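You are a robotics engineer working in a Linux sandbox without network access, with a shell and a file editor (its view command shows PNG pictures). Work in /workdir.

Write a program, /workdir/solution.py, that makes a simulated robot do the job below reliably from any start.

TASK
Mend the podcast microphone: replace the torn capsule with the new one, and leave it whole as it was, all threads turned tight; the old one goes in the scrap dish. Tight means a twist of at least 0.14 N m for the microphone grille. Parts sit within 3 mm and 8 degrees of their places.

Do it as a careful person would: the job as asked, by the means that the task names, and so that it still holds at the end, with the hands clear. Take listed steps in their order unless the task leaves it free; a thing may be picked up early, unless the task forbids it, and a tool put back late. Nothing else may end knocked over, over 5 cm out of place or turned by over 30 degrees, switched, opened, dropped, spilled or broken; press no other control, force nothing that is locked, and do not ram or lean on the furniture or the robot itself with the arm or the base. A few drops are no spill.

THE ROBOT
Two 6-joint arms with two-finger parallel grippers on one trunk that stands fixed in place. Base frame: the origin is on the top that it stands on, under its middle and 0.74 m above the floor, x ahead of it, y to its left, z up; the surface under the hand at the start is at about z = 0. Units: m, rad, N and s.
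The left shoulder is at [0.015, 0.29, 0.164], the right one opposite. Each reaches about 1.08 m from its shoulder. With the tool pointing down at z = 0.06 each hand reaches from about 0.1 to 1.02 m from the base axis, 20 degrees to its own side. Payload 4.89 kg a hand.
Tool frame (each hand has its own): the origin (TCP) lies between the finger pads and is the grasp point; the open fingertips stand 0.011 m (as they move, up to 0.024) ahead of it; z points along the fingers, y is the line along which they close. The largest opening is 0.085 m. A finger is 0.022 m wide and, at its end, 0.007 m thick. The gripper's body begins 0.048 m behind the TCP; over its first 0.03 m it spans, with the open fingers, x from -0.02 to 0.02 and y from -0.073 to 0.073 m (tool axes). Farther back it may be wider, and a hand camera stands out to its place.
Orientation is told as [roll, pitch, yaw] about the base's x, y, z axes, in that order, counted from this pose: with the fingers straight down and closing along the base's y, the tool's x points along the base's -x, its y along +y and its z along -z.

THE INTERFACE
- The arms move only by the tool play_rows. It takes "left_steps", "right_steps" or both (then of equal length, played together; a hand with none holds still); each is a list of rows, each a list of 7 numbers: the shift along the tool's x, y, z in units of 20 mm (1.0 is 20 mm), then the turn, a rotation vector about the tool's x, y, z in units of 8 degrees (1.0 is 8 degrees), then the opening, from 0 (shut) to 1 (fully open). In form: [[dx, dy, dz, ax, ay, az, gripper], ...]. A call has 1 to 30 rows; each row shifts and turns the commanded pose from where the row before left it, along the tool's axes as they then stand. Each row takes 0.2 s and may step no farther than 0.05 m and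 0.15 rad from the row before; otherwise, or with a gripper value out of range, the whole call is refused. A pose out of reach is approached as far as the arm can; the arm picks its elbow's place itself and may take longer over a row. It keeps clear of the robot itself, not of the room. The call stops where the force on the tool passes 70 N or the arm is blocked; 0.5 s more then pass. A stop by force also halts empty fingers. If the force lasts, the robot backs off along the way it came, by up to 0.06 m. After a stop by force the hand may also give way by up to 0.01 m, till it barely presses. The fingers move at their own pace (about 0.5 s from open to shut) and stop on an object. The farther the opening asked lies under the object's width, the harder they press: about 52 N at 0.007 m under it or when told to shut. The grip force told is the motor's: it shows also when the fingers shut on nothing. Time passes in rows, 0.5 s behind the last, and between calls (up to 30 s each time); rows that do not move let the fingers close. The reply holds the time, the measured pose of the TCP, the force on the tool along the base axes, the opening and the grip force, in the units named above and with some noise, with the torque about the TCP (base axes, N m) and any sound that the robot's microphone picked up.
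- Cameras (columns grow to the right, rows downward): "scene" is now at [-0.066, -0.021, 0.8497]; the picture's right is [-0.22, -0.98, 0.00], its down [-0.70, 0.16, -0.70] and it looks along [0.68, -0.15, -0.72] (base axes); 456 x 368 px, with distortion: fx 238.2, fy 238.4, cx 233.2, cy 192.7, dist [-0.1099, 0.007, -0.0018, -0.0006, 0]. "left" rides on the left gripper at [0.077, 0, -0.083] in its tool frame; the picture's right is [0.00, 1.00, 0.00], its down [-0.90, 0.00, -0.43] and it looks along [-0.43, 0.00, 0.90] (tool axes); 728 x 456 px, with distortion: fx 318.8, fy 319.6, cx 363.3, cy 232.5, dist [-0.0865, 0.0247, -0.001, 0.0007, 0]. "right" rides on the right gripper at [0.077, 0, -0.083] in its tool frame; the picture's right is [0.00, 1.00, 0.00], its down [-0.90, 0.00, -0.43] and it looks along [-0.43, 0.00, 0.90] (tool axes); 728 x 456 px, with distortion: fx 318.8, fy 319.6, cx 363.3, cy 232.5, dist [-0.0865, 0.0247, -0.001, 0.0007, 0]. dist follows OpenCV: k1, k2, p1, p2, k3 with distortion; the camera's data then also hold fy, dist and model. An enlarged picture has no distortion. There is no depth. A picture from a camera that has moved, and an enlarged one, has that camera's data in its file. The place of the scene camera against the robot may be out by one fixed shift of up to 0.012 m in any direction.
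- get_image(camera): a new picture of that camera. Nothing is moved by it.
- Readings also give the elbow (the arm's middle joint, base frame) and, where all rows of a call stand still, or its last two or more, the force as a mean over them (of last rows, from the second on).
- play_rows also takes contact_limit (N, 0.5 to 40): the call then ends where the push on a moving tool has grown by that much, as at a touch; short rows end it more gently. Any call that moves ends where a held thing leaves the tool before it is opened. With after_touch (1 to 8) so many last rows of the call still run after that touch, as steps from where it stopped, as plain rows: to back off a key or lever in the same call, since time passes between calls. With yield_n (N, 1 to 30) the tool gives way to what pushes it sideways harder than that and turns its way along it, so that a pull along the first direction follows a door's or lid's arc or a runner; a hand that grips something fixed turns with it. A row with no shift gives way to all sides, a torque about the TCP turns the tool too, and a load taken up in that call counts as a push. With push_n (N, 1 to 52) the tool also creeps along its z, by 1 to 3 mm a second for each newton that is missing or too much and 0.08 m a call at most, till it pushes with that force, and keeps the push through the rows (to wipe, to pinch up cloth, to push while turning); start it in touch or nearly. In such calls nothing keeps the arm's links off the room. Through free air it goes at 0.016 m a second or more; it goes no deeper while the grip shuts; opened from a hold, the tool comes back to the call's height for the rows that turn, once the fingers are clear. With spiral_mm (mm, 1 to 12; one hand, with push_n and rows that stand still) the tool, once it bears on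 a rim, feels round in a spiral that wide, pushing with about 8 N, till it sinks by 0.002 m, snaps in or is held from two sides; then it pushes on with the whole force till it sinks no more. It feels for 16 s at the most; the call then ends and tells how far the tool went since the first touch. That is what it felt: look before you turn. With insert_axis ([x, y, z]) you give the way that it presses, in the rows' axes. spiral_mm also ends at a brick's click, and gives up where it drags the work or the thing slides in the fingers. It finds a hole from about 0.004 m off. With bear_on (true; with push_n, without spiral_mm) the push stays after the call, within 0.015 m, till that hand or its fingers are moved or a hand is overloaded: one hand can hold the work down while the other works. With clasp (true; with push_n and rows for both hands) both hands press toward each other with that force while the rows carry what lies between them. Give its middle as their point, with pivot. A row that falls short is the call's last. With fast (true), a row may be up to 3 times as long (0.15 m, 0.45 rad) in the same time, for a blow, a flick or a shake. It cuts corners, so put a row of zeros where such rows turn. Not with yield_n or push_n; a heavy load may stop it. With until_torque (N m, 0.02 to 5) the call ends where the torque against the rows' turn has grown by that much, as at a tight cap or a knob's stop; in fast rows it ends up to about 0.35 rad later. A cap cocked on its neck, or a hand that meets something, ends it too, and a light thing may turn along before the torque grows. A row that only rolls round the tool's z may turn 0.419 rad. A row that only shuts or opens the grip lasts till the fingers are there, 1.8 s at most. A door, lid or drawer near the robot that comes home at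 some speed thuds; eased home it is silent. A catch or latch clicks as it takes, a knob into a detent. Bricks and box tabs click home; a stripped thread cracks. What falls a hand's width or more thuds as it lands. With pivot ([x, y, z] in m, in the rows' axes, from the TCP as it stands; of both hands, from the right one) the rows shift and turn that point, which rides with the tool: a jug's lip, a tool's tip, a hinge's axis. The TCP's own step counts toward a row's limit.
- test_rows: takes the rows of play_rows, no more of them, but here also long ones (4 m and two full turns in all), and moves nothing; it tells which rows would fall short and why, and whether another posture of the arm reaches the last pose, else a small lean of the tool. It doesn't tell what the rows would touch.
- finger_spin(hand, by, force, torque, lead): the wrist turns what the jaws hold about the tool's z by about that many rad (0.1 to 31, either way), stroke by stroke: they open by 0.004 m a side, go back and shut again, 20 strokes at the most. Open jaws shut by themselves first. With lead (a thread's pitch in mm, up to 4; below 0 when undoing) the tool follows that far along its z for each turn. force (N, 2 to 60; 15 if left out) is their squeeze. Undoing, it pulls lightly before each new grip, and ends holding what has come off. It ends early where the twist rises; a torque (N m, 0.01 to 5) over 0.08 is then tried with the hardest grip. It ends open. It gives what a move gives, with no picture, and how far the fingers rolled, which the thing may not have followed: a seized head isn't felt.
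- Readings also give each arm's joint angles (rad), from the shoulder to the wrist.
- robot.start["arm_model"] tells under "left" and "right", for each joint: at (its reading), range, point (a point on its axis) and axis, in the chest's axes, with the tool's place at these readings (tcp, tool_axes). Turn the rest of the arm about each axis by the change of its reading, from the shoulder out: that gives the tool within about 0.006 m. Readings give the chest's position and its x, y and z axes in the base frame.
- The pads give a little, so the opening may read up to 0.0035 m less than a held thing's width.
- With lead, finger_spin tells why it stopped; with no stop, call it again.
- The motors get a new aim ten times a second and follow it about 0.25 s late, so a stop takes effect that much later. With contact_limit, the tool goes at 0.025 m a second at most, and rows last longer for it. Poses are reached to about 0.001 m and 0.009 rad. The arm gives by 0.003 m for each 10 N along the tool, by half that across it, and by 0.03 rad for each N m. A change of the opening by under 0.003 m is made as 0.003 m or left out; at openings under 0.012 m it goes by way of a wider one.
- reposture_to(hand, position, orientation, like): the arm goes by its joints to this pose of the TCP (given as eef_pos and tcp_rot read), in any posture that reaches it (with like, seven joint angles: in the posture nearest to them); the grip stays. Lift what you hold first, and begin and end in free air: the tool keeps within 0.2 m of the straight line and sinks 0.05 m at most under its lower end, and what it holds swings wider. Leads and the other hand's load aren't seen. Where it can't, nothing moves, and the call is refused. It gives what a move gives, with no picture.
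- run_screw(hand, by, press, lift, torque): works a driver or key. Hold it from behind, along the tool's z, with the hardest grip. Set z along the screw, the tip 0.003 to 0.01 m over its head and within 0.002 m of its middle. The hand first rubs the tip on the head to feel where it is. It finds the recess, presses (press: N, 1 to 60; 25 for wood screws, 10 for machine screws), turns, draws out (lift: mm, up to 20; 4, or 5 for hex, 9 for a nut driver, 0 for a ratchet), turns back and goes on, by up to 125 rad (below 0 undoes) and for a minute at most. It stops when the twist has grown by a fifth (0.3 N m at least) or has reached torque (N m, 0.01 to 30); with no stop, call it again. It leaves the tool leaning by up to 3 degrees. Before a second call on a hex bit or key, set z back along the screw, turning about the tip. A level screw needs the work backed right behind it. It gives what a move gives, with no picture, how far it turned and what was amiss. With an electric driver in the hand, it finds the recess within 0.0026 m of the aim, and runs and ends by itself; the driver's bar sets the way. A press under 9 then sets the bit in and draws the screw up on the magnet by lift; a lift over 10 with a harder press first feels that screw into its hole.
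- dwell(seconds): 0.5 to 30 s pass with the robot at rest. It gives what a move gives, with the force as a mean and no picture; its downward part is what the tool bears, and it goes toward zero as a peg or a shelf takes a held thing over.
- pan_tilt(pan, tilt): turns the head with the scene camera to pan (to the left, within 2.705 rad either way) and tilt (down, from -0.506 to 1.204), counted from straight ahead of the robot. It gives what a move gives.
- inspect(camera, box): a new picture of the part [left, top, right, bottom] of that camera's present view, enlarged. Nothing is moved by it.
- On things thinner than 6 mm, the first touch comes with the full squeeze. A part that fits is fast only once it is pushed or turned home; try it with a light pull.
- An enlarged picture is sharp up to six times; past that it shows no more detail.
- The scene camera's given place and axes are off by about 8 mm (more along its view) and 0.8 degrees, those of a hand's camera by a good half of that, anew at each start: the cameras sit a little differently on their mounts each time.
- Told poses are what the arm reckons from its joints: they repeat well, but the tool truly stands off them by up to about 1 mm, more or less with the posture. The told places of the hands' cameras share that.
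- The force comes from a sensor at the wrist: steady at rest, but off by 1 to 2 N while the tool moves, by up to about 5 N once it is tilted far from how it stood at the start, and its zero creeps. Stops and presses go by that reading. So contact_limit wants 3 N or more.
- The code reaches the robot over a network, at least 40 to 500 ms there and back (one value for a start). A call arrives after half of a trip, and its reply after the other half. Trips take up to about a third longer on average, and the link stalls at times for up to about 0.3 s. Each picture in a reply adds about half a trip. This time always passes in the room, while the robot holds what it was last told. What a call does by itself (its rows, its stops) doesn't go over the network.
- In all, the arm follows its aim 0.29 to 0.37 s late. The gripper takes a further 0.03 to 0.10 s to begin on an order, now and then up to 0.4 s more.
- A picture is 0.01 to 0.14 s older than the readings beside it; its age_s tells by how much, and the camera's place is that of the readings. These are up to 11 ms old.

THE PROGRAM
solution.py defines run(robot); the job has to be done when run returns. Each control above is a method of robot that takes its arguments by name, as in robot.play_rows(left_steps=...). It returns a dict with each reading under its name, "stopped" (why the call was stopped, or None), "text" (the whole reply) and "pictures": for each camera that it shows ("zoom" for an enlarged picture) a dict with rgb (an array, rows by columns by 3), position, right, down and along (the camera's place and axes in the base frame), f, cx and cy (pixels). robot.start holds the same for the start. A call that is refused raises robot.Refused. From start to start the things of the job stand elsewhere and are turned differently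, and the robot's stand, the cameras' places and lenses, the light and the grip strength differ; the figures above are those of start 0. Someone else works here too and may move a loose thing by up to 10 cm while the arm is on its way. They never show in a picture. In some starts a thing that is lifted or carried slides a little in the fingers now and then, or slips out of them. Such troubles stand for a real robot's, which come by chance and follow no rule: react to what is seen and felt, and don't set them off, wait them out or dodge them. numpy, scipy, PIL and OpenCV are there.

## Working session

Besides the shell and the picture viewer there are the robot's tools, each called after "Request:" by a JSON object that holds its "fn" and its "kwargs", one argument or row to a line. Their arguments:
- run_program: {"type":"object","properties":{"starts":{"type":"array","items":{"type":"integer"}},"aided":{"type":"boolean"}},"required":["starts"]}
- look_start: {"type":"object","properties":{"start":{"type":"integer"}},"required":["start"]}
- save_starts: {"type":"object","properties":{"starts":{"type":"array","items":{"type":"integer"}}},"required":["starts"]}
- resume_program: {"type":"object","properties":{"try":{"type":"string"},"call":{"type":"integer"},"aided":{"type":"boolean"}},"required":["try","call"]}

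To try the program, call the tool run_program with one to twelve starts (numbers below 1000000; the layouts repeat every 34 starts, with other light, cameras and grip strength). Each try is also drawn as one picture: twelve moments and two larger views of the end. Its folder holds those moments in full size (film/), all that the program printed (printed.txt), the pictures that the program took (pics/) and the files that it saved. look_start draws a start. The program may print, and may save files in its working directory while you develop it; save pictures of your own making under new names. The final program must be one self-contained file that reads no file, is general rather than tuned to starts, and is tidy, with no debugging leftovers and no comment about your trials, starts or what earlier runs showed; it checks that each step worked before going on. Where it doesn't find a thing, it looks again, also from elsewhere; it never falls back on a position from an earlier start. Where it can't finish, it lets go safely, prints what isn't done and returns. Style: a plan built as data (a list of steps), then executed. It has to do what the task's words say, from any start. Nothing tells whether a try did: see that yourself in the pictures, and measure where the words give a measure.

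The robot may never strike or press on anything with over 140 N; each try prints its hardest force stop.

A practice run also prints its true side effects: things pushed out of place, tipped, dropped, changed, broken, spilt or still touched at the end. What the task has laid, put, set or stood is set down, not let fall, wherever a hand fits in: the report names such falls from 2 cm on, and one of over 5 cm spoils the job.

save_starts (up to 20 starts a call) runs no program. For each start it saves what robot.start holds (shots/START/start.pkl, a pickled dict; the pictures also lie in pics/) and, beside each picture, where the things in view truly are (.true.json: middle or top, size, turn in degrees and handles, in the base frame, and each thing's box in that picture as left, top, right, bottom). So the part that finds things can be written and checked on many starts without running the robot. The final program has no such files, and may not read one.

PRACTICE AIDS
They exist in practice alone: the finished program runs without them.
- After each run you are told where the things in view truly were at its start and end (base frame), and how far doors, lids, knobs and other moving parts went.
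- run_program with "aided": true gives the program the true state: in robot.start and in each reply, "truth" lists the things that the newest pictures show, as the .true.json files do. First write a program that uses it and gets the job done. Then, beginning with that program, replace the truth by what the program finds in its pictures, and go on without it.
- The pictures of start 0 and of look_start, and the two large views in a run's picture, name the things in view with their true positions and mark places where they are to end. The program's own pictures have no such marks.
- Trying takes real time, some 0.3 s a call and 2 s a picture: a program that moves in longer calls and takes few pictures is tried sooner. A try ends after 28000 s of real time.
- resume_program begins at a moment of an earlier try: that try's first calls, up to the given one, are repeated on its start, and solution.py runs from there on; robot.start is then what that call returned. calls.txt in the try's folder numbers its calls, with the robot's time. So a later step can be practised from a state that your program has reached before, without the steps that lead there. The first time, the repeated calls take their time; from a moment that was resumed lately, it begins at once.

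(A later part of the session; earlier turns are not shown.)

```bash
cd /workdir; cat runs/012_start3/printed.txt | cut -c1-260 | head -220
```

```text
      truth start 0.0 foam windscreen [0.59, -0.015, 0.164] 90.0 0
      truth start 0.0 new capsule [0.62, 0.185, 0.045] 90.0 0
      truth start 0.0 microphone grille [0.59, -0.015, 0.153] 90.0 0
      truth start 0.0 podcast microphone [0.59, -0.015, 0.074] 90.0 0
      truth start 0.0 scrap dish [0.61, -0.215, 0.021] 90.0 0
      truth start 0.0 podcast microphone tray [0.52, -0.015, 0.016] 90.0 0
      truth survey None microphone leaflet [0.213, -0.083, 0.133] 89.0 0
foam grip 0.055 t20.4 r [0.5907, -0.0151, 0.17] [-0.002, 0.0, 0.005] F [0.1, -1.5, 0.6] T [0.04, -0.01, 0.08] w 0.0576 g 14.1  
pull t21.8 r [0.59, -0.0151, 0.176] [-0.004, 0.0, 0.002] F [-0.4, -2.1, -14.7] T [-0.04, 0.04, 0.01] w 0.0576 g 14.6  
pull t23.1 r [0.5895, -0.0151, 0.1878] [-0.004, 0.002, 0.002] F [-2.8, -2.5, -11.7] T [-0.13, 0.03, -0.08] w 0.0576 g 14.6  
pull t24.4 r [0.5904, -0.0145, 0.1998] [-0.005, 0.002, 0.002] F [-3.3, -2.3, -11.7] T [-0.33, 0.08, -0.01] w 0.0576 g 15.3  
pull t25.8 r [0.5895, -0.0147, 0.2101] [-0.002, 0.0, 0.002] F [-0.9, -1.1, -16.0] T [0.11, -0.04, 0.01] w 0.0576 g 15.6  
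pull t27.3 r [0.5902, -0.0148, 0.226] [0.0, -0.002, 0.002] F [0.0, 0.2, -0.2] T [-0.03, 0.0, -0.02] w 0.0541 g 1.0  
pull t28.6 r [0.5905, -0.0148, 0.2368] [0.0, -0.002, 0.002] F [0.0, 0.2, 0.1] T [-0.03, -0.01, -0.01] w 0.0541 g 1.1  
      truth off foam None foam windscreen [0.591, -0.014, 0.239] 91.0 6
      truth off foam None microphone grille [0.585, -0.016, 0.153] 91.0 0
      truth off foam None podcast microphone [0.585, -0.016, 0.074] 91.0 0
parked t38.0 r [0.4611, -0.2952, 0.0505] [-0.002, 0.0, 0.002] F [0.9, 0.3, -0.5] T [-0.05, 0.14, 0.0] w 0.0435 g 2.3  stopped in row 4 (right hand): the force on the tool changed by as much as was asked; the 
      truth top grille None foam windscreen [0.46, -0.295, 0.042] 94.0 0
unscrew t54.5 r [0.5854, -0.0163, 0.1672] [0.0, -0.002, 3.047] F [0.5, 0.7, -6.2] T [-0.1, -0.01, 0.0] w 0.0474 g 25.9  
unscrew t66.7 r [0.5853, -0.0163, 0.1691] [0.002, 0.0, 3.049] F [0.8, 1.2, -5.7] T [-0.27, -0.04, 0.0] w 0.0474 g 26.4  
unscrew t77.8 r [0.5857, -0.0161, 0.1703] [0.002, 0.002, 3.051] F [4.8, 0.8, -3.2] T [-0.06, 0.04, -0.03] w 0.0474 g 26.1  
unscrew t89.2 r [0.5852, -0.0164, 0.1738] [0.0, -0.002, 3.051] F [0.3, 0.5, -0.8] T [-0.07, 0.07, 0.0] w 0.0474 g 26.5  
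      truth off grille None inner pop screen [0.585, -0.016, 0.153] 90.0 0
      truth off grille None microphone grille [0.585, -0.016, 0.234] 97.0 0
parked t100.7 r [0.4609, -0.1845, 0.0585] [-0.004, -0.003, -0.004] F [0.1, 0.2, 0.8] T [-0.06, 0.02, 0.01] w 0.0474 g 26.8  stopped in row 4 (right hand): the force on the tool changed by as much as was asked; the 
      truth top screen None microphone grille [0.46, -0.185, 0.043] 97.0 0
screen t108.9 r [0.5834, -0.0162, 0.1671] [0.005, 0.0, 0.005] F [0.1, 0.0, 1.1] T [-0.03, 0.02, 0.01] w 0.0384 g 26.3  
      truth off screen None inner pop screen [0.585, -0.016, 0.213] 90.0 0
      truth off screen None torn capsule [0.585, -0.016, 0.151] 91.0 0
parked t116.7 r [0.4589, -0.085, 0.0488] [0.005, 0.0, 0.005] F [1.1, -0.1, 1.1] T [0.0, 0.08, 0.02] w 0.0384 g 25.9  stopped in row 3 (right hand): the force on the tool changed by as much as was asked; the 
      truth top old None inner pop screen [0.46, -0.085, 0.035] 90.0 0
hold t127.2 l [0.5845, -0.0165, 0.085] [0.0, -1.133, -1.569] F [1.9, -0.8, 7.2] T [-0.45, 0.21, 0.46] w 0.0464 g 46.4  
old t130.5 r [0.5838, -0.016, 0.1664] [0.0, 0.005, 0.019] F [-0.0, -0.5, 1.0] T [-0.12, 0.02, 0.04] w 0.0285 g 46.8  
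pull t131.8 r [0.5837, -0.0159, 0.1664] [0.0, 0.005, 0.019] F [0.9, 0.7, -6.6] T [-0.02, -0.03, 0.06] w 0.0285 g 46.8  
pull t133.2 r [0.5839, -0.016, 0.1664] [0.0, 0.007, 0.019] F [-2.5, 0.5, -15.8] T [0.06, -0.14, 0.14] w 0.0285 g 47.0  
HEARD t135.4 r [0.5842, -0.0159, 0.1743] [0.0, 0.005, 0.018] F [0.1, 0.1, -5.7] T [0.1, 0.0, 0.0] w 0.0288 g 46.8 pop 
pull t135.4 r [0.5842, -0.0159, 0.1743] [0.0, 0.005, 0.018] F [0.1, 0.1, -5.7] T [0.1, 0.0, 0.0] w 0.0288 g 46.8 pop 
pull t137.6 r [0.5843, -0.0159, 0.1781] [0.0, 0.005, 0.018] F [0.3, 0.2, -0.4] T [-0.03, 0.04, 0.0] w 0.0288 g 46.4  
      truth held old None torn capsule [0.585, -0.016, 0.187] 91.0 2
      truth dish None torn capsule [0.611, -0.215, 0.123] 90.0 2
parked t152.5 r [0.6104, -0.2147, 0.0515] [-0.002, 0.003, 0.002] F [0.9, 0.0, 1.5] T [-0.01, 0.08, 0.01] w 0.0285 g 47.2  stopped in row 3 (right hand): the force on the tool changed by as much as was asked; the 
      truth dish after None torn capsule [0.61, -0.215, 0.036] 90.0 0
gripped new capsule t166.6 r [0.6208, 0.1845, 0.0619] [0.002, -0.003, 0.0] F [0.2, -0.4, 0.8] T [-0.05, -0.05, 0.01] w 0.0288 g 46.1  
      truth carry new capsule None new capsule [0.584, -0.016, 0.233] 92.0 2
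      truth side new capsule None new capsule [0.585, -0.015, 0.165] 92.0 2
aligned new capsule t176.9 r [0.586, -0.015, 0.1823] [0.002, -0.004, 0.03] F [-0.1, -0.2, 0.1] T [0.03, -0.02, 0.02] w 0.0288 g 46.7  
touch t178.7 r [0.5859, -0.0155, 0.1753] [0.0, -0.002, 0.03] F [-0.9, -0.3, 0.8] T [-0.12, -0.02, 0.02] w 0.0288 g 46.4  stopped in row 4 (right hand): the force on the tool changed by as much as was asked; the 
push t180.0 r [0.5859, -0.0154, 0.1754] [0.002, -0.004, 0.03] F [-1.2, -0.2, 4.7] T [-0.12, 0.05, 0.01] w 0.0288 g 47.4  
push t181.3 r [0.5859, -0.0154, 0.1754] [0.002, -0.004, 0.03] F [-2.6, -0.9, 10.5] T [-0.17, 0.09, 0.0] w 0.0288 g 46.2  
push t182.7 r [0.5859, -0.0154, 0.1753] [0.002, -0.005, 0.03] F [-3.6, -1.5, 15.1] T [-0.17, 0.12, 0.0] w 0.0288 g 46.7  
push t184.0 r [0.586, -0.0154, 0.1753] [0.002, -0.005, 0.03] F [-5.0, -2.2, 21.2] T [-0.18, 0.15, -0.02] w 0.0288 g 46.8  
push t185.3 r [0.5862, -0.0154, 0.1752] [0.001, -0.007, 0.03] F [-5.6, -2.6, 25.3] T [-0.19, 0.16, -0.04] w 0.0288 g 46.6  
HEARD t186.7 r [0.5856, -0.0154, 0.1659] [0.0, -0.009, 0.03] F [-3.2, -2.4, 18.6] T [0.01, 0.0, -0.01] w 0.0288 g 46.9 snap 
push t186.7 r [0.5856, -0.0154, 0.1659] [0.0, -0.009, 0.03] F [-3.2, -2.4, 18.6] T [0.01, 0.0, -0.01] w 0.0288 g 46.9 snap 
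eased t188.0 r [0.5856, -0.0154, 0.1659] [0.0, -0.009, 0.03] F [0.1, -0.1, -0.6] T [-0.07, -0.09, 0.0] w 0.0288 g 46.8  
tug t189.3 r [0.5856, -0.0154, 0.166] [0.0, -0.005, 0.031] F [0.7, 0.1, -10.1] T [0.03, -0.21, 0.03] w 0.0288 g 46.8  
      truth side new0 None new capsule [0.585, -0.015, 0.151] 92.0 0
{'name': 'new capsule', 'centre': [0.585, -0.015, 0.151], 'size': [0.029, 0.012, 0.043], 'yaw': 92.0, 'tilt': 0, 'foot_top_z': [0.129, 0.172]}
gripped inner pop screen t199.8 r [0.4598, -0.0843, 0.0478] [0.003, 0.002, 0.0] F [-0.0, 0.5, 0.9] T [-0.13, 0.01, 0.02] w 0.0384 g 26.2  
      truth carry inner pop screen None inner pop screen [0.585, -0.014, 0.237] 90.0 0
      truth side inner pop screen None inner pop screen [0.585, -0.015, 0.203] 90.0 0
aligned inner pop screen t206.1 r [0.5849, -0.0154, 0.2162] [0.003, 0.002, 0.0] F [-0.6, 0.1, 0.6] T [-0.03, -0.09, 0.02] w 0.0384 g 26.4  
screen on t209.4 r [0.585, -0.0152, 0.1658] [0.001, 0.0, 0.0] F [-0.7, 0.1, 1.5] T [-0.06, -0.13, 0.01] w 0.0384 g 26.3  stopped in row 12 (right hand): the force on the tool changed by as much as was asked; the
      truth side screen1 None inner pop screen [0.585, -0.015, 0.153] 90.0 0
{'name': 'inner pop screen', 'centre': [0.585, -0.015, 0.153], 'size': [0.038, 0.038, 0.05], 'yaw': 90.0, 'tilt': 0, 'foot_top_z': [0.128, 0.178]}
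gripped microphone grille t218.6 r [0.4603, -0.1858, 0.0556] [0.002, 0.002, 0.0] F [0.2, -0.2, 0.4] T [0.01, 0.03, 0.02] w 0.0474 g 26.2  
      truth carry microphone grille None microphone grille [0.585, -0.015, 0.237] 98.0 0
      truth side microphone grille None microphone grille [0.585, -0.015, 0.217] 98.0 0
aligned microphone grille t225.3 r [0.5852, -0.0154, 0.2296] [0.002, 0.002, 0.0] F [0.3, 0.1, 0.1] T [-0.02, 0.02, 0.03] w 0.0474 g 26.6  
grille on t229.2 r [0.5848, -0.0154, 0.1684] [0.002, 0.002, 0.0] F [0.1, 0.1, 1.1] T [-0.04, 0.06, 0.03] w 0.0474 g 26.4  stopped in row 15 (right hand): the force on the tool changed by as much as was asked; the
      truth side grille on None microphone grille [0.585, -0.015, 0.156] 98.0 0
{'name': 'microphone grille', 'centre': [0.585, -0.015, 0.156], 'size': [0.048, 0.048, 0.066], 'yaw': 98.0, 'tilt': 0, 'foot_top_z': [0.123, 0.189]}
back t232.3 r [0.5848, -0.0168, 0.1681] [0.002, 0.0, 2.943] F [-1.6, -4.5, -0.9] T [0.1, -0.05, -0.46] w 0.0474 g 24.6  
pressed t233.5 r [0.5848, -0.0167, 0.1681] [0.002, 0.002, 2.943] F [-1.2, -4.0, 0.8] T [0.06, -0.06, -0.14] w 0.0474 g 24.4  stopped in row 3 (right hand): the force on the tool changed by as much as was asked; the 
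screwed t239.8 r [0.5848, -0.0177, 0.1682] [0.007, -0.004, -2.449] F [-3.1, -7.6, 0.8] T [-0.14, 0.0, -0.02] w 0.0467 g 22.1  
pressed t248.6 r [0.5845, -0.0172, 0.1673] [0.002, 0.0, 2.951] F [-0.9, -5.9, 0.7] T [0.11, -0.02, 0.01] w 0.0474 g 45.0  stopped in row 3 (right hand): the force on the tool changed by as much as was asked; the 
screwed t253.9 r [0.5852, -0.0161, 0.1673] [0.009, -0.005, -2.442] F [-1.8, -8.6, 1.7] T [-0.15, 0.15, 0.03] w 0.0474 g 45.2  
pressed t263.6 r [0.5854, -0.015, 0.1682] [0.003, 0.002, 2.95] F [-1.9, -6.6, 1.0] T [0.13, -0.04, 0.0] w 0.0477 g 45.2  stopped in row 3 (right hand): the force on the tool changed by as much as was asked; the 
screwed t269.8 r [0.5843, -0.0126, 0.1672] [-0.005, -0.004, -2.449] F [-6.2, -5.3, -0.4] T [0.15, 0.17, 0.02] w 0.0477 g 45.2  
pressed t279.2 r [0.5859, -0.0122, 0.1688] [0.006, 0.002, 2.958] F [0.7, 0.2, 0.7] T [-0.1, 0.08, 0.0] w 0.0477 g 44.9  stopped in row 3 (right hand): the force on the tool changed by as much as was asked; the 
screwed t282.0 r [0.5838, -0.0123, 0.1684] [0.005, 0.002, 0.257] F [-1.0, -1.1, 1.1] T [-0.02, -0.07, -0.16] w 0.0477 g 45.3  stopped in row 11 (right hand): the torque grew by the amount asked; the commanded pose is
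      truth side grille seated None inner pop screen [0.585, -0.011, 0.153] 110.0 0
      truth side grille seated None new capsule [0.584, -0.012, 0.151] 112.0 0
      truth side grille seated None microphone grille [0.584, -0.012, 0.153] 132.0 0
      truth side grille seated None podcast microphone [0.584, -0.012, 0.074] 112.0 0
{'name': 'microphone grille', 'centre': [0.584, -0.012, 0.153], 'size': [0.048, 0.048, 0.066], 'yaw': 132.0, 'tilt': 0, 'foot_top_z': [0.12, 0.186]} 112.0
tight t283.5 r [0.5838, -0.0123, 0.1684] [0.005, 0.002, 0.206] F [0.2, 0.1, 0.5] T [-0.08, 0.01, 0.18] w 0.0477 g 45.7  
tight t284.8 r [0.5838, -0.0122, 0.1683] [0.005, 0.002, 0.141] F [0.4, 0.1, 0.6] T [0.04, 0.06, 0.21] w 0.0477 g 45.5  
tight t286.1 r [0.5838, -0.0121, 0.1683] [0.005, 0.002, 0.07] F [0.1, -0.2, 0.3] T [0.04, -0.03, 0.24] w 0.0477 g 45.6  
{'name': 'microphone grille', 'centre': [0.584, -0.012, 0.153], 'size': [0.048, 0.048, 0.066], 'yaw': 120.0, 'tilt': 0, 'foot_top_z': [0.12, 0.186]} 112.0
gripped foam windscreen t297.1 r [0.4642, -0.2965, 0.052] [0.004, -0.002, 0.016] F [-0.2, -0.0, 2.4] T [-0.07, 0.05, 0.0] w 0.0454 g 2.5  
      truth carry foam windscreen None foam windscreen [0.58, -0.012, 0.239] 95.0 0
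      truth side foam windscreen None foam windscreen [0.585, -0.012, 0.225] 95.0 0
aligned foam windscreen t304.4 r [0.5888, -0.0123, 0.2347] [0.002, 0.0, 0.014] F [-0.3, 0.5, 0.0] T [-0.09, -0.07, 0.01] w 0.0454 g 2.5  
foam on t306.9 r [0.5885, -0.0124, 0.2263] [0.002, 0.0, 0.014] F [0.4, -0.3, 5.0] T [0.01, 0.09, 0.01] w 0.0454 g 2.3  stopped in row 5 (right hand): the held thing left the tool; the commanded pose is now the
eased t308.0 r [0.5885, -0.0124, 0.2263] [0.002, 0.0, 0.014] F [0.8, -0.0, 0.8] T [0.01, 0.08, 0.01] w 0.0557 g 1.3  
foam on t310.5 r [0.5886, -0.0122, 0.2165] [0.0, 0.0, 0.014] F [-0.3, 0.2, 6.4] T [-0.13, -0.01, 0.13] w 0.0573 g 9.8  
foam on t312.2 r [0.5886, -0.0119, 0.2068] [0.002, 0.002, 0.014] F [-0.1, 0.6, 5.9] T [0.09, 0.06, 0.01] w 0.057 g 9.2  
foam on t313.9 r [0.5885, -0.0122, 0.1971] [0.002, 0.002, 0.014] F [0.4, 0.3, 5.7] T [0.03, 0.04, 0.02] w 0.057 g 9.0  
foam on t315.7 r [0.5888, -0.012, 0.1869] [0.002, 0.0, 0.012] F [0.6, 0.5, 5.7] T [-0.09, 0.02, 0.03] w 0.057 g 9.0  
foam on t317.4 r [0.589, -0.012, 0.1777] [0.002, 0.0, 0.012] F [0.0, -0.2, 5.1] T [-0.05, -0.02, -0.02] w 0.057 g 8.3  
foam on t319.1 r [0.589, -0.0118, 0.1672] [0.002, 0.0, 0.012] F [0.2, 0.5, 5.9] T [-0.11, 0.03, -0.02] w 0.057 g 9.2  
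foam on t320.9 r [0.589, -0.0119, 0.1617] [0.002, -0.004, 0.01] F [0.6, -0.4, 12.4] T [-0.06, 0.04, -0.07] w 0.057 g 9.2  
      truth side whole1 None foam windscreen [0.584, -0.012, 0.164] 100.0 0
{'name': 'foam windscreen', 'centre': [0.584, -0.012, 0.164], 'size': [0.06, 0.06, 0.064], 'yaw': 100.0, 'tilt': 0, 'foot_top_z': [0.132, 0.196]}
pressed t328.0 r [0.5836, -0.0119, 0.2192] [0.002, -0.002, 0.01] F [0.2, 0.2, 1.3] T [-0.02, -0.03, 0.01] w 0.0198 g 0.0  stopped in row 6 (right hand): the force on the tool changed by as much as was asked; the 
{'name': 'foam windscreen', 'centre': [0.584, -0.012, 0.164], 'size': [0.06, 0.06, 0.064], 'yaw': 100.0, 'tilt': 0, 'foot_top_z': [0.132, 0.196]}
```

```bash
cd /workdir; for s in 2 17 20; do echo == $s; cat runs/012_start$s/printed.txt | cut -c1-175 | grep -v "^{" | grep -E "foam|pull|grille on|back|pressed|screwed|tight|push|HEARD|touch|leaflet|podcast microphone \[|tug" | sed 's/stopped in row/SR/' | head -90; done
```

```text
== 2
      truth start 0.0 foam windscreen [0.59, -0.015, 0.164] 90.0 0
      truth start 0.0 microphone leaflet [0.205, -0.073, 0.133] 99.0 0
      truth start 0.0 podcast microphone [0.59, -0.015, 0.074] 90.0 0
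foam grip 0.053 t24.4 r [0.59, -0.0147, 0.1712] [-0.002, -0.002, 0.003] F [-0.8, -0.5, 2.4] T [-0.1, -0.02, 0.13] w 0.0573 g 26.9  
pull t26.0 r [0.5899, -0.0154, 0.1767] [-0.004, 0.002, 0.002] F [-4.1, -2.7, -6.7] T [-0.22, 0.12, -0.06] w 0.0577 g 27.2  
pull t27.6 r [0.5894, -0.0148, 0.1875] [0.0, 0.0, 0.002] F [0.3, 0.5, -17.8] T [0.02, 0.07, 0.0] w 0.0577 g 27.6  
pull t29.2 r [0.5898, -0.0149, 0.1997] [-0.005, 0.002, 0.002] F [-3.7, -2.3, -8.5] T [-0.16, -0.03, -0.02] w 0.0577 g 28.1  
pull t30.8 r [0.5896, -0.0149, 0.2103] [-0.002, -0.002, 0.002] F [-1.1, -0.1, -15.0] T [-0.08, -0.03, -0.03] w 0.0577 g 28.3  
pull t33.0 r [0.5907, -0.0149, 0.2263] [0.0, 0.0, 0.002] F [-0.1, 0.4, 1.1] T [-0.08, -0.01, 0.01] w 0.0519 g 1.0  
pull t34.5 r [0.5899, -0.0147, 0.2374] [0.0, 0.0, 0.002] F [0.2, 1.1, 0.3] T [-0.15, 0.03, -0.01] w 0.0523 g 1.2  
      truth off foam None foam windscreen [0.59, -0.015, 0.239] 90.0 3
      truth off foam None microphone grille [0.587, -0.016, 0.153] 90.0 0
      truth off foam None podcast microphone [0.587, -0.016, 0.074] 89.0 0
      truth top grille None foam windscreen [0.46, -0.295, 0.042] 90.0 0
pull t150.9 r [0.5885, -0.017, 0.1667] [-0.003, 0.002, 0.014] F [0.6, 1.1, -4.4] T [-0.04, -0.03, 0.05] w 0.0289 g 52.7  
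pull t152.6 r [0.5886, -0.0169, 0.1667] [-0.003, 0.002, 0.016] F [1.2, 1.0, -13.3] T [-0.05, -0.05, 0.08] w 0.0289 g 52.5  
HEARD t154.1 r [0.5884, -0.0172, 0.1755] [-0.003, 0.002, 0.014] F [-0.2, -0.1, 0.6] T [0.03, -0.01, 0.0] w 0.0289 g 52.7 pop 
pull t154.1 r [0.5884, -0.0172, 0.1755] [-0.003, 0.002, 0.014] F [-0.2, -0.1, 0.6] T [0.03, -0.01, 0.0] w 0.0289 g 52.7 pop 
touch t201.5 r [0.5879, -0.0165, 0.168] [0.002, 0.002, 0.016] F [-0.7, -0.3, 2.2] T [-0.01, -0.06, 0.02] w 0.0289 g 52.8  SR 5 (right hand): the force on the tool 
push t203.1 r [0.5879, -0.0165, 0.1679] [0.002, 0.0, 0.014] F [-1.3, -0.6, 5.6] T [-0.01, -0.04, 0.01] w 0.0289 g 53.0  
push t204.7 r [0.5879, -0.0164, 0.1679] [0.002, 0.0, 0.014] F [-2.7, -1.3, 11.6] T [-0.05, -0.04, 0.0] w 0.0289 g 52.4  
push t206.2 r [0.5879, -0.0163, 0.1678] [0.002, 0.0, 0.014] F [-3.8, -1.8, 16.1] T [-0.07, 0.03, -0.01] w 0.0289 g 52.6  
push t207.8 r [0.588, -0.0162, 0.1677] [0.002, -0.002, 0.014] F [-5.2, -2.5, 22.1] T [-0.09, 0.04, -0.02] w 0.0289 g 52.9  
push t209.3 r [0.5881, -0.0163, 0.1677] [0.005, -0.005, 0.014] F [-5.0, -0.4, 26.4] T [-0.06, 0.02, -0.01] w 0.0289 g 52.2  
push t210.9 r [0.5885, -0.0163, 0.1672] [0.007, -0.007, 0.015] F [-4.8, -0.4, 30.2] T [0.0, -0.03, 0.02] w 0.0289 g 52.9  
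HEARD t212.6 r [0.588, -0.0165, 0.165] [0.007, -0.009, 0.015] F [-3.8, -1.4, 32.2] T [0.03, 0.0, 0.02] w 0.0285 g 52.3 snap 
push t212.6 r [0.588, -0.0165, 0.165] [0.007, -0.009, 0.015] F [-3.8, -1.4, 32.2] T [0.03, 0.0, 0.02] w 0.0285 g 52.3 snap 
tug t215.7 r [0.5881, -0.0164, 0.1651] [0.005, -0.002, 0.019] F [0.4, -0.1, -9.5] T [0.11, -0.14, 0.15] w 0.0289 g 52.9  
grille on t264.2 r [0.588, -0.0162, 0.1696] [-0.002, 0.0, -0.005] F [-0.8, -0.8, 1.6] T [0.1, -0.11, 0.0] w 0.0472 g 29.6  SR 15 (right hand): the force on the too
      truth side grille on None microphone grille [0.588, -0.016, 0.156] 97.0 0
back t267.2 r [0.5883, -0.0166, 0.1694] [-0.004, -0.004, 2.946] F [0.0, 0.2, 1.3] T [-0.12, -0.03, -0.46] w 0.0476 g 31.6  
pressed t268.6 r [0.5883, -0.0166, 0.1694] [-0.004, -0.002, 2.948] F [0.2, 0.7, 1.5] T [-0.14, -0.07, -0.36] w 0.0476 g 31.2  SR 3 (right hand): the force on the t
screwed t273.4 r [0.5885, -0.0163, 0.1684] [-0.003, -0.002, -2.447] F [-0.2, -0.4, -2.6] T [0.01, -0.07, 0.04] w 0.0476 g 31.1  
pressed t282.8 r [0.5879, -0.0164, 0.1681] [0.0, -0.004, 2.946] F [0.3, -0.3, 0.9] T [0.02, 0.0, -0.01] w 0.0472 g 45.0  SR 3 (right hand): the force on the tool c
screwed t288.7 r [0.588, -0.0167, 0.1674] [0.002, -0.005, -2.45] F [-0.6, -3.1, 0.9] T [0.11, -0.07, 0.03] w 0.0472 g 45.3  
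pressed t297.6 r [0.5873, -0.0161, 0.1685] [-0.002, 0.004, 2.952] F [-0.1, -1.6, 1.6] T [0.12, 0.0, 0.02] w 0.0468 g 40.5  SR 3 (right hand): the force on the tool
screwed t302.8 r [0.5875, -0.0166, 0.1676] [-0.003, 0.001, -2.449] F [-1.0, -3.8, 0.8] T [0.1, -0.16, 0.04] w 0.0468 g 40.9  
pressed t313.1 r [0.5884, -0.0163, 0.1677] [0.0, 0.0, 2.953] F [-0.4, -1.5, 1.3] T [0.13, -0.05, 0.02] w 0.0472 g 51.3  SR 3 (right hand): the force on the tool ch
screwed t315.9 r [0.5879, -0.0159, 0.1673] [0.0, 0.002, 0.456] F [0.3, 0.8, 0.3] T [0.03, 0.04, -0.15] w 0.0476 g 52.0  SR 11 (right hand): the torque grew by the 
tight t318.0 r [0.5879, -0.0159, 0.1673] [0.0, 0.002, 0.414] F [-0.5, -0.6, 0.6] T [0.11, -0.07, 0.2] w 0.0476 g 51.7  
tight t319.6 r [0.5879, -0.0159, 0.1673] [0.0, 0.002, 0.346] F [-0.3, -0.9, 0.8] T [0.11, -0.05, 0.23] w 0.0476 g 51.9  
tight t321.1 r [0.5879, -0.0159, 0.1673] [0.0, 0.002, 0.279] F [-0.6, -1.0, 1.5] T [0.08, -0.08, 0.26] w 0.0476 g 51.6  
tight t322.7 r [0.5879, -0.0159, 0.1673] [0.0, 0.002, 0.217] F [0.2, -0.7, 0.6] T [0.05, 0.05, 0.57] w 0.0476 g 51.2  
gripped foam windscreen t335.9 r [0.4657, -0.2976, 0.0531] [0.0, 0.0, 0.025] F [-0.2, -0.8, 2.9] T [0.1, 0.09, 0.04] w 0.046 g 2.4  
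      truth carry foam windscreen None foam windscreen [0.582, -0.016, 0.239] 90.0 0
      truth side foam windscreen None foam windscreen [0.588, -0.016, 0.224] 90.0 0
aligned foam windscreen t344.5 r [0.5934, -0.0158, 0.2348] [0.0, 0.0, 0.024] F [-0.4, 0.0, 1.0] T [0.0, -0.06, 0.01] w 0.046 g 2.3  
foam on t347.4 r [0.5933, -0.0158, 0.2268] [0.0, 0.0, 0.024] F [-0.4, -1.0, 6.1] T [0.07, 0.03, 0.02] w 0.046 g 3.4  
foam on t352.0 r [0.5931, -0.0157, 0.2226] [-0.005, -0.002, 0.021] F [-2.5, -1.5, 17.5] T [-0.02, 0.13, 0.08] w 0.0573 g 27.6  
foam on t354.0 r [0.5942, -0.0153, 0.2159] [-0.001, -0.005, 0.023] F [-2.7, -3.1, 25.8] T [0.09, 0.07, 0.24] w 0.0585 g 32.9  
      truth side whole1 None foam windscreen [0.588, -0.016, 0.164] 90.0 0
pressed t362.9 r [0.588, -0.0162, 0.2189] [0.002, 0.004, 0.026] F [0.0, 0.1, 1.3] T [-0.02, -0.1, 0.01] w 0.0207 g 0.1  SR 6 (right hand): the force on the tool ch
== 17
      truth start 0.0 foam windscreen [0.54, -0.065, 0.164] 90.0 0
      truth start 0.0 podcast microphone [0.54, -0.065, 0.074] 90.0 0
      truth start 0.0 microphone leaflet [0.178, -0.096, 0.133] 86.0 0
foam grip 0.052 t21.1 r [0.5402, -0.0648, 0.171] [0.004, 0.0, 0.002] F [-0.2, 1.8, 1.8] T [-0.04, 0.01, 0.01] w 0.0571 g 25.1  
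pull t22.4 r [0.5392, -0.0655, 0.1758] [0.002, 0.002, 0.002] F [-2.2, -2.3, -13.0] T [0.08, -0.01, -0.04] w 0.0577 g 25.7  
pull t23.9 r [0.54, -0.065, 0.1876] [0.0, 0.003, 0.003] F [-3.0, -1.7, -12.1] T [-0.13, 0.09, 0.0] w 0.0577 g 26.1  
pull t25.3 r [0.54, -0.0655, 0.1984] [0.0, 0.003, 0.002] F [-2.8, -1.1, -13.7] T [-0.07, -0.06, -0.04] w 0.0577 g 26.7  
pull t26.6 r [0.5395, -0.0656, 0.2094] [0.0, 0.002, 0.002] F [-1.6, 0.0, -17.5] T [-0.09, -0.11, -0.02] w 0.0577 g 26.0  
pull t28.9 r [0.5395, -0.0649, 0.2252] [-0.002, 0.0, 0.002] F [0.7, 0.3, 2.6] T [-0.08, 0.05, 0.03] w 0.0521 g 3.0  
pull t31.1 r [0.5402, -0.065, 0.2364] [0.0, 0.002, 0.002] F [-0.6, -0.6, -0.3] T [0.07, -0.11, 0.01] w 0.0515 g 1.8  
      truth off foam None foam windscreen [0.54, -0.065, 0.239] 90.0 3
      truth off foam None microphone grille [0.536, -0.067, 0.153] 90.0 0
      truth off foam None podcast microphone [0.536, -0.067, 0.074] 90.0 0
      truth top grille None foam windscreen [0.409, -0.346, 0.042] 90.0 0
      truth top grille None microphone leaflet [0.195, -0.103, 0.133] 91.0 0
pull t131.7 r [0.5361, -0.0669, 0.167] [0.002, 0.0, 0.002] F [0.9, 4.1, -4.8] T [0.0, -0.09, 0.07] w 0.0283 g 52.2  
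pull t133.1 r [0.5359, -0.0673, 0.167] [0.002, 0.0, 0.002] F [2.7, 5.0, -11.1] T [0.05, -0.07, 0.05] w 0.0283 g 51.6  
HEARD t134.4 r [0.5361, -0.0674, 0.1756] [0.0, 0.0, 0.0] F [-0.3, 1.0, -6.9] T [-0.05, -0.12, 0.02] w 0.0283 g 52.2 pop 
pull t134.4 r [0.5361, -0.0674, 0.1756] [0.0, 0.0, 0.0] F [-0.3, 1.0, -6.9] T [-0.05, -0.12, 0.02] w 0.0283 g 52.2 pop 
touch t172.7 r [0.536, -0.0676, 0.1725] [0.0, 0.0, 0.0] F [-0.4, -1.1, -1.3] T [0.0, -0.08, 0.0] w 0.0283 g 51.7  SR 4 (right hand): the force on the tool changed 
push t174.0 r [0.5359, -0.0677, 0.1705] [0.0, 0.0, 0.0] F [-0.6, -0.6, -0.5] T [-0.06, -0.12, 0.01] w 0.0283 g 51.6  
push t175.3 r [0.5359, -0.0678, 0.1683] [0.0, 0.0, 0.0] F [-0.7, -0.2, -0.4] T [0.01, -0.11, 0.0] w 0.0283 g 51.1  
push t176.7 r [0.5359, -0.0677, 0.1674] [0.0, 0.0, 0.0] F [-1.1, -0.1, 3.7] T [-0.09, -0.03, 0.02] w 0.0283 g 51.8  
push t178.0 r [0.5359, -0.0676, 0.1672] [-0.002, 0.0, 0.002] F [-2.3, -0.6, 8.7] T [-0.14, 0.02, 0.04] w 0.0283 g 51.8  
push t179.4 r [0.5359, -0.0676, 0.1672] [-0.002, 0.0, 0.002] F [-3.3, -1.3, 13.2] T [-0.16, 0.07, 0.04] w 0.0283 g 51.4  
push t180.7 r [0.536, -0.0676, 0.167] [-0.002, -0.004, 0.002] F [-4.6, -1.9, 19.9] T [-0.21, 0.06, 0.05] w 0.0283 g 51.8  
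push t182.1 r [0.5359, -0.0675, 0.1669] [0.0, -0.007, 0.0] F [-2.5, -2.0, 24.1] T [-0.17, 0.03, 0.04] w 0.0283 g 51.2  
HEARD t183.4 r [0.5357, -0.0675, 0.1651] [0.002, -0.009, 0.0] F [-4.1, -2.7, 26.4] T [-0.06, -0.04, 0.02] w 0.0283 g 51.9 snap 
push t183.4 r [0.5357, -0.0675, 0.1651] [0.002, -0.009, 0.0] F [-4.1, -2.7, 26.4] T [-0.06, -0.04, 0.02] w 0.0283 g 51.9 snap 
tug t186.1 r [0.5357, -0.0675, 0.1651] [0.0, -0.003, 0.002] F [0.5, 0.7, -11.7] T [-0.09, -0.17, 0.1] w 0.0283 g 51.8  
grille on t226.6 r [0.5343, -0.0673, 0.1696] [0.002, 0.004, -0.005] F [-0.3, 0.3, 0.6] T [-0.07, -0.07, 0.04] w 0.0468 g 19.4  SR 15 (right hand): the force on the
      truth side grille on None microphone grille [0.536, -0.068, 0.156] 101.0 0
back t229.1 r [0.5345, -0.0671, 0.1702] [-0.004, 0.007, 2.938] F [1.5, 3.6, -0.1] T [-0.05, -0.05, -0.32] w 0.0476 g 22.7  
pressed t230.2 r [0.5345, -0.0671, 0.1702] [-0.003, 0.007, 2.941] F [0.5, 0.7, 0.0] T [0.0, -0.04, -0.1] w 0.0476 g 21.4  SR 3 (right hand): the force on the tool 
screwed t235.1 r [0.5347, -0.0673, 0.1695] [-0.004, 0.003, -2.45] F [3.2, 1.4, -2.4] T [-0.07, -0.09, 0.04] w 0.0476 g 22.1  
pressed t244.0 r [0.5364, -0.0675, 0.1683] [0.0, 0.005, 2.944] F [0.8, 3.6, -0.2] T [-0.03, -0.04, 0.04] w 0.0468 g 30.4  SR 3 (right hand): the force on the tool 
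screwed t248.5 r [0.536, -0.0667, 0.1673] [0.0, 0.011, -2.456] F [2.0, 7.3, -0.1] T [0.07, -0.29, 0.03] w 0.0468 g 30.6  
pressed t257.4 r [0.5354, -0.0673, 0.1685] [0.0, 0.007, 2.946] F [0.5, 4.0, -0.3] T [-0.06, -0.11, 0.05] w 0.0473 g 30.7  SR 3 (right hand): the force on the tool 
screwed t261.9 r [0.5348, -0.0674, 0.1677] [-0.002, 0.01, -2.448] F [1.5, 6.7, -0.6] T [0.03, -0.28, 0.06] w 0.0468 g 29.5  
pressed t270.4 r [0.5368, -0.0679, 0.1686] [0.0, 0.005, 2.951] F [0.3, 3.6, -0.6] T [-0.11, -0.02, 0.0] w 0.0476 g 31.2  SR 3 (right hand): the force on the tool c
screwed t273.9 r [0.5334, -0.0686, 0.1685] [0.004, 0.007, 0.557] F [0.5, 1.2, -0.7] T [-0.06, -0.07, -0.12] w 0.0476 g 30.3  SR 11 (right hand): the torque grew by
tight t275.4 r [0.5334, -0.0686, 0.1685] [0.003, 0.007, 0.501] F [-0.2, 0.8, -0.1] T [-0.05, -0.06, 0.2] w 0.0476 g 30.5  
tight t276.8 r [0.5333, -0.0685, 0.1685] [0.003, 0.007, 0.433] F [-0.5, 0.5, 0.0] T [-0.02, -0.07, 0.23] w 0.0476 g 30.1  
tight t278.1 r [0.5333, -0.0684, 0.1685] [0.003, 0.007, 0.365] F [-0.4, 0.5, -0.4] T [-0.01, -0.08, 0.26] w 0.0476 g 30.8  
tight t279.4 r [0.5332, -0.0683, 0.1684] [0.004, 0.007, 0.293] F [-0.4, 0.6, -0.3] T [-0.03, -0.09, 0.28] w 0.0476 g 30.7  
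tight t280.8 r [0.5325, -0.0683, 0.1681] [0.004, 0.007, 0.228] F [-1.9, 3.0, -0.1] T [-0.03, 0.02, 0.47] w 0.0476 g 30.9  
tight t282.1 r [0.533, -0.0681, 0.1681] [0.003, 0.008, 0.152] F [-1.5, 3.1, -0.4] T [-0.03, -0.09, 0.33] w 0.0476 g 30.4  
tight t283.4 r [0.532, -0.068, 0.1681] [0.005, 0.012, 0.08] F [-3.7, 3.5, 0.5] T [-0.07, 0.03, 0.25] w 0.0473 g 29.5  
tight t284.7 r [0.5333, -0.0679, 0.1684] [0.005, 0.011, 0.016] F [-0.8, 4.4, -0.5] T [-0.06, -0.06, 0.31] w 0.0468 g 28.0  
tight t286.1 r [0.5321, -0.0677, 0.1683] [0.005, 0.012, -0.051] F [-4.2, 4.5, -0.1] T [-0.12, -0.02, 0.56] w 0.0468 g 28.7  
gripped foam windscreen t297.0 r [0.4105, -0.3476, 0.0523] [-0.006, 0.0, 0.009] F [-0.9, -0.1, 1.5] T [0.0, -0.09, 0.01] w 0.0468 g 2.3  
      truth carry foam windscreen None foam windscreen [0.534, -0.068, 0.238] 86.0 0
      truth side foam windscreen None foam windscreen [0.536, -0.068, 0.224] 86.0 0
aligned foam windscreen t304.4 r [0.5367, -0.0678, 0.2357] [-0.003, 0.0, 0.01] F [-0.2, 0.0, -0.4] T [0.01, -0.04, 0.03] w 0.0468 g 1.8  
foam on t306.6 r [0.5369, -0.0678, 0.2273] [-0.003, 0.0, 0.01] F [-0.9, 0.3, 4.6] T [-0.09, -0.04, 0.05] w 0.0468 g 2.0  
foam on t309.4 r [0.5368, -0.0674, 0.2201] [-0.005, -0.003, 0.005] F [-0.4, -0.6, 10.6] T [-0.11, -0.16, -0.01] w 0.0563 g 19.4  
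foam on t311.1 r [0.5369, -0.0678, 0.2111] [0.003, -0.002, 0.0] F [-2.3, -1.5, 14.9] T [-0.1, -0.03, -0.18] w 0.0571 g 26.2  
foam on t312.9 r [0.5365, -0.0677, 0.2005] [0.0, -0.005, 0.002] F [-2.8, -1.4, 14.3] T [-0.15, -0.09, -0.11] w 0.0563 g 23.5  
foam on t314.6 r [0.5367, -0.0676, 0.1904] [0.0, 0.0, 0.003] F [-3.3, -1.4, 13.7] T [-0.04, 0.15, 0.01] w 0.0563 g 22.4  
foam on t316.3 r [0.5364, -0.0675, 0.1795] [0.0, 0.0, 0.007] F [-2.2, -1.1, 12.4] T [-0.13, 0.07, 0.02] w 0.0563 g 21.9  
foam on t318.1 r [0.5368, -0.0676, 0.1687] [0.0, 0.0, 0.005] F [-2.1, -0.8, 12.4] T [-0.1, 0.01, -0.01] w 0.0563 g 22.8  
foam on t319.8 r [0.5366, -0.0676, 0.1597] [0.002, 0.0, 0.007] F [-1.4, -0.3, 13.2] T [-0.05, -0.02, 0.06] w 0.056 g 25.0  
      truth side whole1 None foam windscreen [0.535, -0.068, 0.164] 79.0 0
pressed t327.4 r [0.5355, -0.0675, 0.2197] [0.002, 0.001, 0.009] F [-0.3, 0.5, 0.7] T [-0.05, -0.15, 0.03] w 0.0196 g 0.1  SR 6 (right hand): the force on the tool
== 20
      truth start 0.0 foam windscreen [0.54, -0.065, 0.164] 90.0 0
      truth start 0.0 podcast microphone [0.54, -0.065, 0.074] 90.0 0
      truth survey None microphone leaflet [0.181, -0.002, 0.133] 93.0 0
foam grip 0.053 t25.6 r [0.5398, -0.0648, 0.1703] [0.001, -0.004, 0.002] F [0.2, 0.7, 1.6] T [-0.05, 0.06, 0.06] w 0.0572 g 21.2  
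pull t27.2 r [0.5388, -0.0654, 0.1757] [0.0, 0.0, 0.002] F [-1.8, -0.9, -13.0] T [0.03, -0.11, -0.01] w 0.0576 g 22.0  
pull t29.0 r [0.5394, -0.0657, 0.1883] [-0.003, 0.003, 0.0] F [-0.8, -1.7, -15.5] T [-0.19, 0.1, -0.05] w 0.0576 g 22.0  
pull t30.6 r [0.5397, -0.0652, 0.1984] [-0.003, 0.002, 0.0] F [-2.3, -1.2, -14.4] T [-0.24, 0.1, -0.01] w 0.0572 g 22.1  
pull t32.3 r [0.5388, -0.0657, 0.2096] [-0.002, 0.002, 0.002] F [-3.4, -1.4, -11.1] T [-0.08, 0.06, 0.0] w 0.0572 g 22.1  
pull t34.8 r [0.5392, -0.0659, 0.2242] [0.0, -0.002, 0.002] F [0.0, -0.4, 0.8] T [-0.1, -0.05, 0.01] w 0.0524 g 2.7  
pull t37.2 r [0.5399, -0.0655, 0.236] [0.0, 0.0, 0.002] F [-0.3, 0.2, -0.3] T [-0.04, -0.03, -0.01] w 0.052 g 1.5  
      truth off foam None foam windscreen [0.538, -0.065, 0.23] 90.0 1
      truth off foam None microphone grille [0.536, -0.067, 0.153] 91.0 0
      truth off foam None podcast microphone [0.536, -0.067, 0.074] 90.0 0
      truth top grille None foam windscreen [0.407, -0.345, 0.042] 90.0 0
pull t160.8 r [0.5374, -0.0669, 0.1668] [0.002, 0.0, 0.014] F [1.1, 0.8, -7.9] T [-0.04, -0.04, 0.11] w 0.0288 g 44.9  
HEARD t162.4 r [0.5376, -0.0668, 0.1695] [0.003, -0.002, 0.014] F [0.6, 0.4, -16.1] T [-0.07, 0.17, 0.04] w 0.0288 g 44.8 pop 
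pull t162.4 r [0.5376, -0.0668, 0.1695] [0.003, -0.002, 0.014] F [0.6, 0.4, -16.1] T [-0.07, 0.17, 0.04] w 0.0288 g 44.8 pop 
pull t164.1 r [0.5367, -0.0681, 0.1757] [0.002, 0.002, 0.012] F [0.4, 0.2, -0.6] T [-0.04, 0.08, 0.02] w 0.0288 g 44.6  
touch t219.6 r [0.5351, -0.067, 0.1685] [0.003, 0.0, 0.035] F [0.1, 0.1, 0.9] T [-0.03, 0.0, 0.01] w 0.0288 g 44.5  SR 5 (right hand): the force on the tool change
push t221.3 r [0.5351, -0.067, 0.1684] [0.003, 0.0, 0.035] F [-1.0, -0.5, 5.1] T [-0.05, -0.01, 0.01] w 0.0288 g 44.5  
push t222.9 r [0.5351, -0.067, 0.1683] [0.003, 0.0, 0.035] F [-2.6, -1.1, 11.9] T [-0.02, 0.0, 0.02] w 0.0288 g 45.1  
push t224.6 r [0.5351, -0.0669, 0.1683] [0.003, -0.002, 0.035] F [-3.7, -1.7, 16.4] T [-0.1, 0.05, 0.01] w 0.0288 g 44.1  
push t226.2 r [0.5354, -0.0668, 0.168] [0.003, -0.005, 0.035] F [-4.1, -1.5, 22.3] T [-0.08, 0.03, 0.01] w 0.0288 g 44.1  
HEARD t227.8 r [0.5351, -0.0666, 0.1662] [0.007, -0.005, 0.035] F [-5.8, -0.4, 23.6] T [-0.02, 0.0, 0.0] w 0.0284 g 44.4 snap 
push t227.8 r [0.5351, -0.0666, 0.1662] [0.007, -0.005, 0.035] F [-5.8, -0.4, 23.6] T [-0.02, 0.0, 0.0] w 0.0284 g 44.4 snap 
tug t231.2 r [0.5351, -0.0666, 0.1662] [0.005, 0.0, 0.034] F [1.1, 0.4, -10.8] T [0.04, -0.03, -0.04] w 0.0288 g 44.8  
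grille on t286.0 r [0.5376, -0.0668, 0.1691] [0.0, -0.003, 0.0] F [0.3, -0.3, 0.2] T [-0.04, -0.07, 0.01] w 0.0468 g 21.7  SR 15 (right hand): the force on the too
      truth side grille on None microphone grille [0.537, -0.067, 0.156] 100.0 0
back t289.9 r [0.5372, -0.067, 0.1691] [0.003, -0.009, 2.948] F [-0.4, 0.0, 0.3] T [-0.12, -0.02, -0.22] w 0.0476 g 22.6  
pressed t291.6 r [0.5372, -0.067, 0.1691] [0.002, -0.009, 2.95] F [0.0, -0.2, 0.2] T [0.01, 0.0, -0.28] w 0.0476 g 22.4  SR 3 (right hand): the force on the tool c
screwed t298.9 r [0.5372, -0.0668, 0.1685] [0.002, -0.009, -2.444] F [0.1, 0.0, -2.8] T [0.01, -0.01, 0.0] w 0.0476 g 22.3  
pressed t308.6 r [0.5366, -0.0668, 0.1681] [0.002, -0.007, 2.957] F [0.2, 0.2, 0.9] T [-0.04, 0.03, -0.01] w 0.0472 g 34.9  SR 3 (right hand): the force on the too
screwed t315.2 r [0.5367, -0.0673, 0.1674] [0.004, -0.009, -2.444] F [-0.2, 0.4, -0.2] T [0.01, -0.09, -0.01] w 0.0472 g 35.0  
pressed t326.3 r [0.5371, -0.0671, 0.1686] [0.0, -0.005, 2.957] F [-0.1, 0.2, 0.8] T [-0.05, -0.01, -0.01] w 0.0468 g 26.4  SR 3 (right hand): the force on the too
screwed t335.6 r [0.5371, -0.0672, 0.1677] [0.0, -0.005, -2.442] F [-0.1, -0.1, -2.5] T [0.04, -0.11, -0.03] w 0.0468 g 26.6  
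pressed t346.0 r [0.5375, -0.0669, 0.1676] [0.002, -0.004, 2.958] F [-0.3, -0.1, -0.1] T [-0.02, -0.06, 0.04] w 0.0476 g 35.3  SR 3 (right hand): the force on the 
screwed t349.0 r [0.537, -0.0672, 0.1672] [0.001, -0.003, 0.419] F [-0.4, 0.4, -0.4] T [-0.02, -0.02, -0.2] w 0.0476 g 34.7  SR 11 (right hand): the torque grew by
tight t351.3 r [0.5369, -0.0672, 0.1672] [0.002, -0.003, 0.363] F [0.0, -0.3, -0.0] T [0.02, -0.04, 0.23] w 0.0476 g 34.9  
tight t353.1 r [0.5369, -0.0672, 0.1672] [0.001, -0.003, 0.293] F [-0.3, 0.0, 0.2] T [-0.03, -0.07, 0.23] w 0.0476 g 34.7  
tight t354.8 r [0.5368, -0.0671, 0.1672] [0.002, -0.004, 0.234] F [-0.5, -0.5, 0.1] T [-0.04, -0.03, 0.61] w 0.0476 g 34.8  
gripped foam windscreen t369.2 r [0.4097, -0.3463, 0.0531] [0.0, 0.0, 0.002] F [-0.8, 0.1, 1.7] T [0.01, 0.03, 0.04] w 0.046 g 3.6  
      truth carry foam windscreen None foam windscreen [0.534, -0.067, 0.239] 90.0 0
      truth side foam windscreen None foam windscreen [0.537, -0.067, 0.225] 90.0 0
aligned foam windscreen t378.3 r [0.5392, -0.0673, 0.2357] [0.0, 0.0, 0.002] F [-0.1, -0.2, 0.0] T [0.01, -0.02, 0.03] w 0.046 g 2.8  
foam on t381.8 r [0.5402, -0.067, 0.2276] [0.0, -0.002, 0.002] F [-0.6, -0.4, 5.0] T [0.06, -0.03, 0.02] w 0.046 g 2.9  
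foam on t385.7 r [0.5408, -0.0671, 0.221] [0.003, 0.003, 0.004] F [0.1, -1.7, 13.6] T [0.12, 0.23, 0.06] w 0.0584 g 26.8  
foam on t387.7 r [0.5401, -0.0669, 0.2133] [0.007, -0.009, 0.005] F [-1.3, -1.3, 18.4] T [0.25, -0.18, 0.12] w 0.0588 g 28.9  
foam on t389.8 r [0.5403, -0.0671, 0.2095] [0.002, -0.012, 0.007] F [-4.2, -2.8, 30.6] T [-0.07, -0.07, 0.02] w 0.0596 g 29.3  
      truth side whole1 None foam windscreen [0.537, -0.067, 0.164] 90.0 0
pressed t399.9 r [0.5368, -0.0664, 0.2191] [0.0, 0.002, 0.002] F [0.0, -0.1, 0.6] T [0.04, -0.02, 0.03] w 0.02 g 0.3  SR 6 (right hand): the force on the tool chan
```

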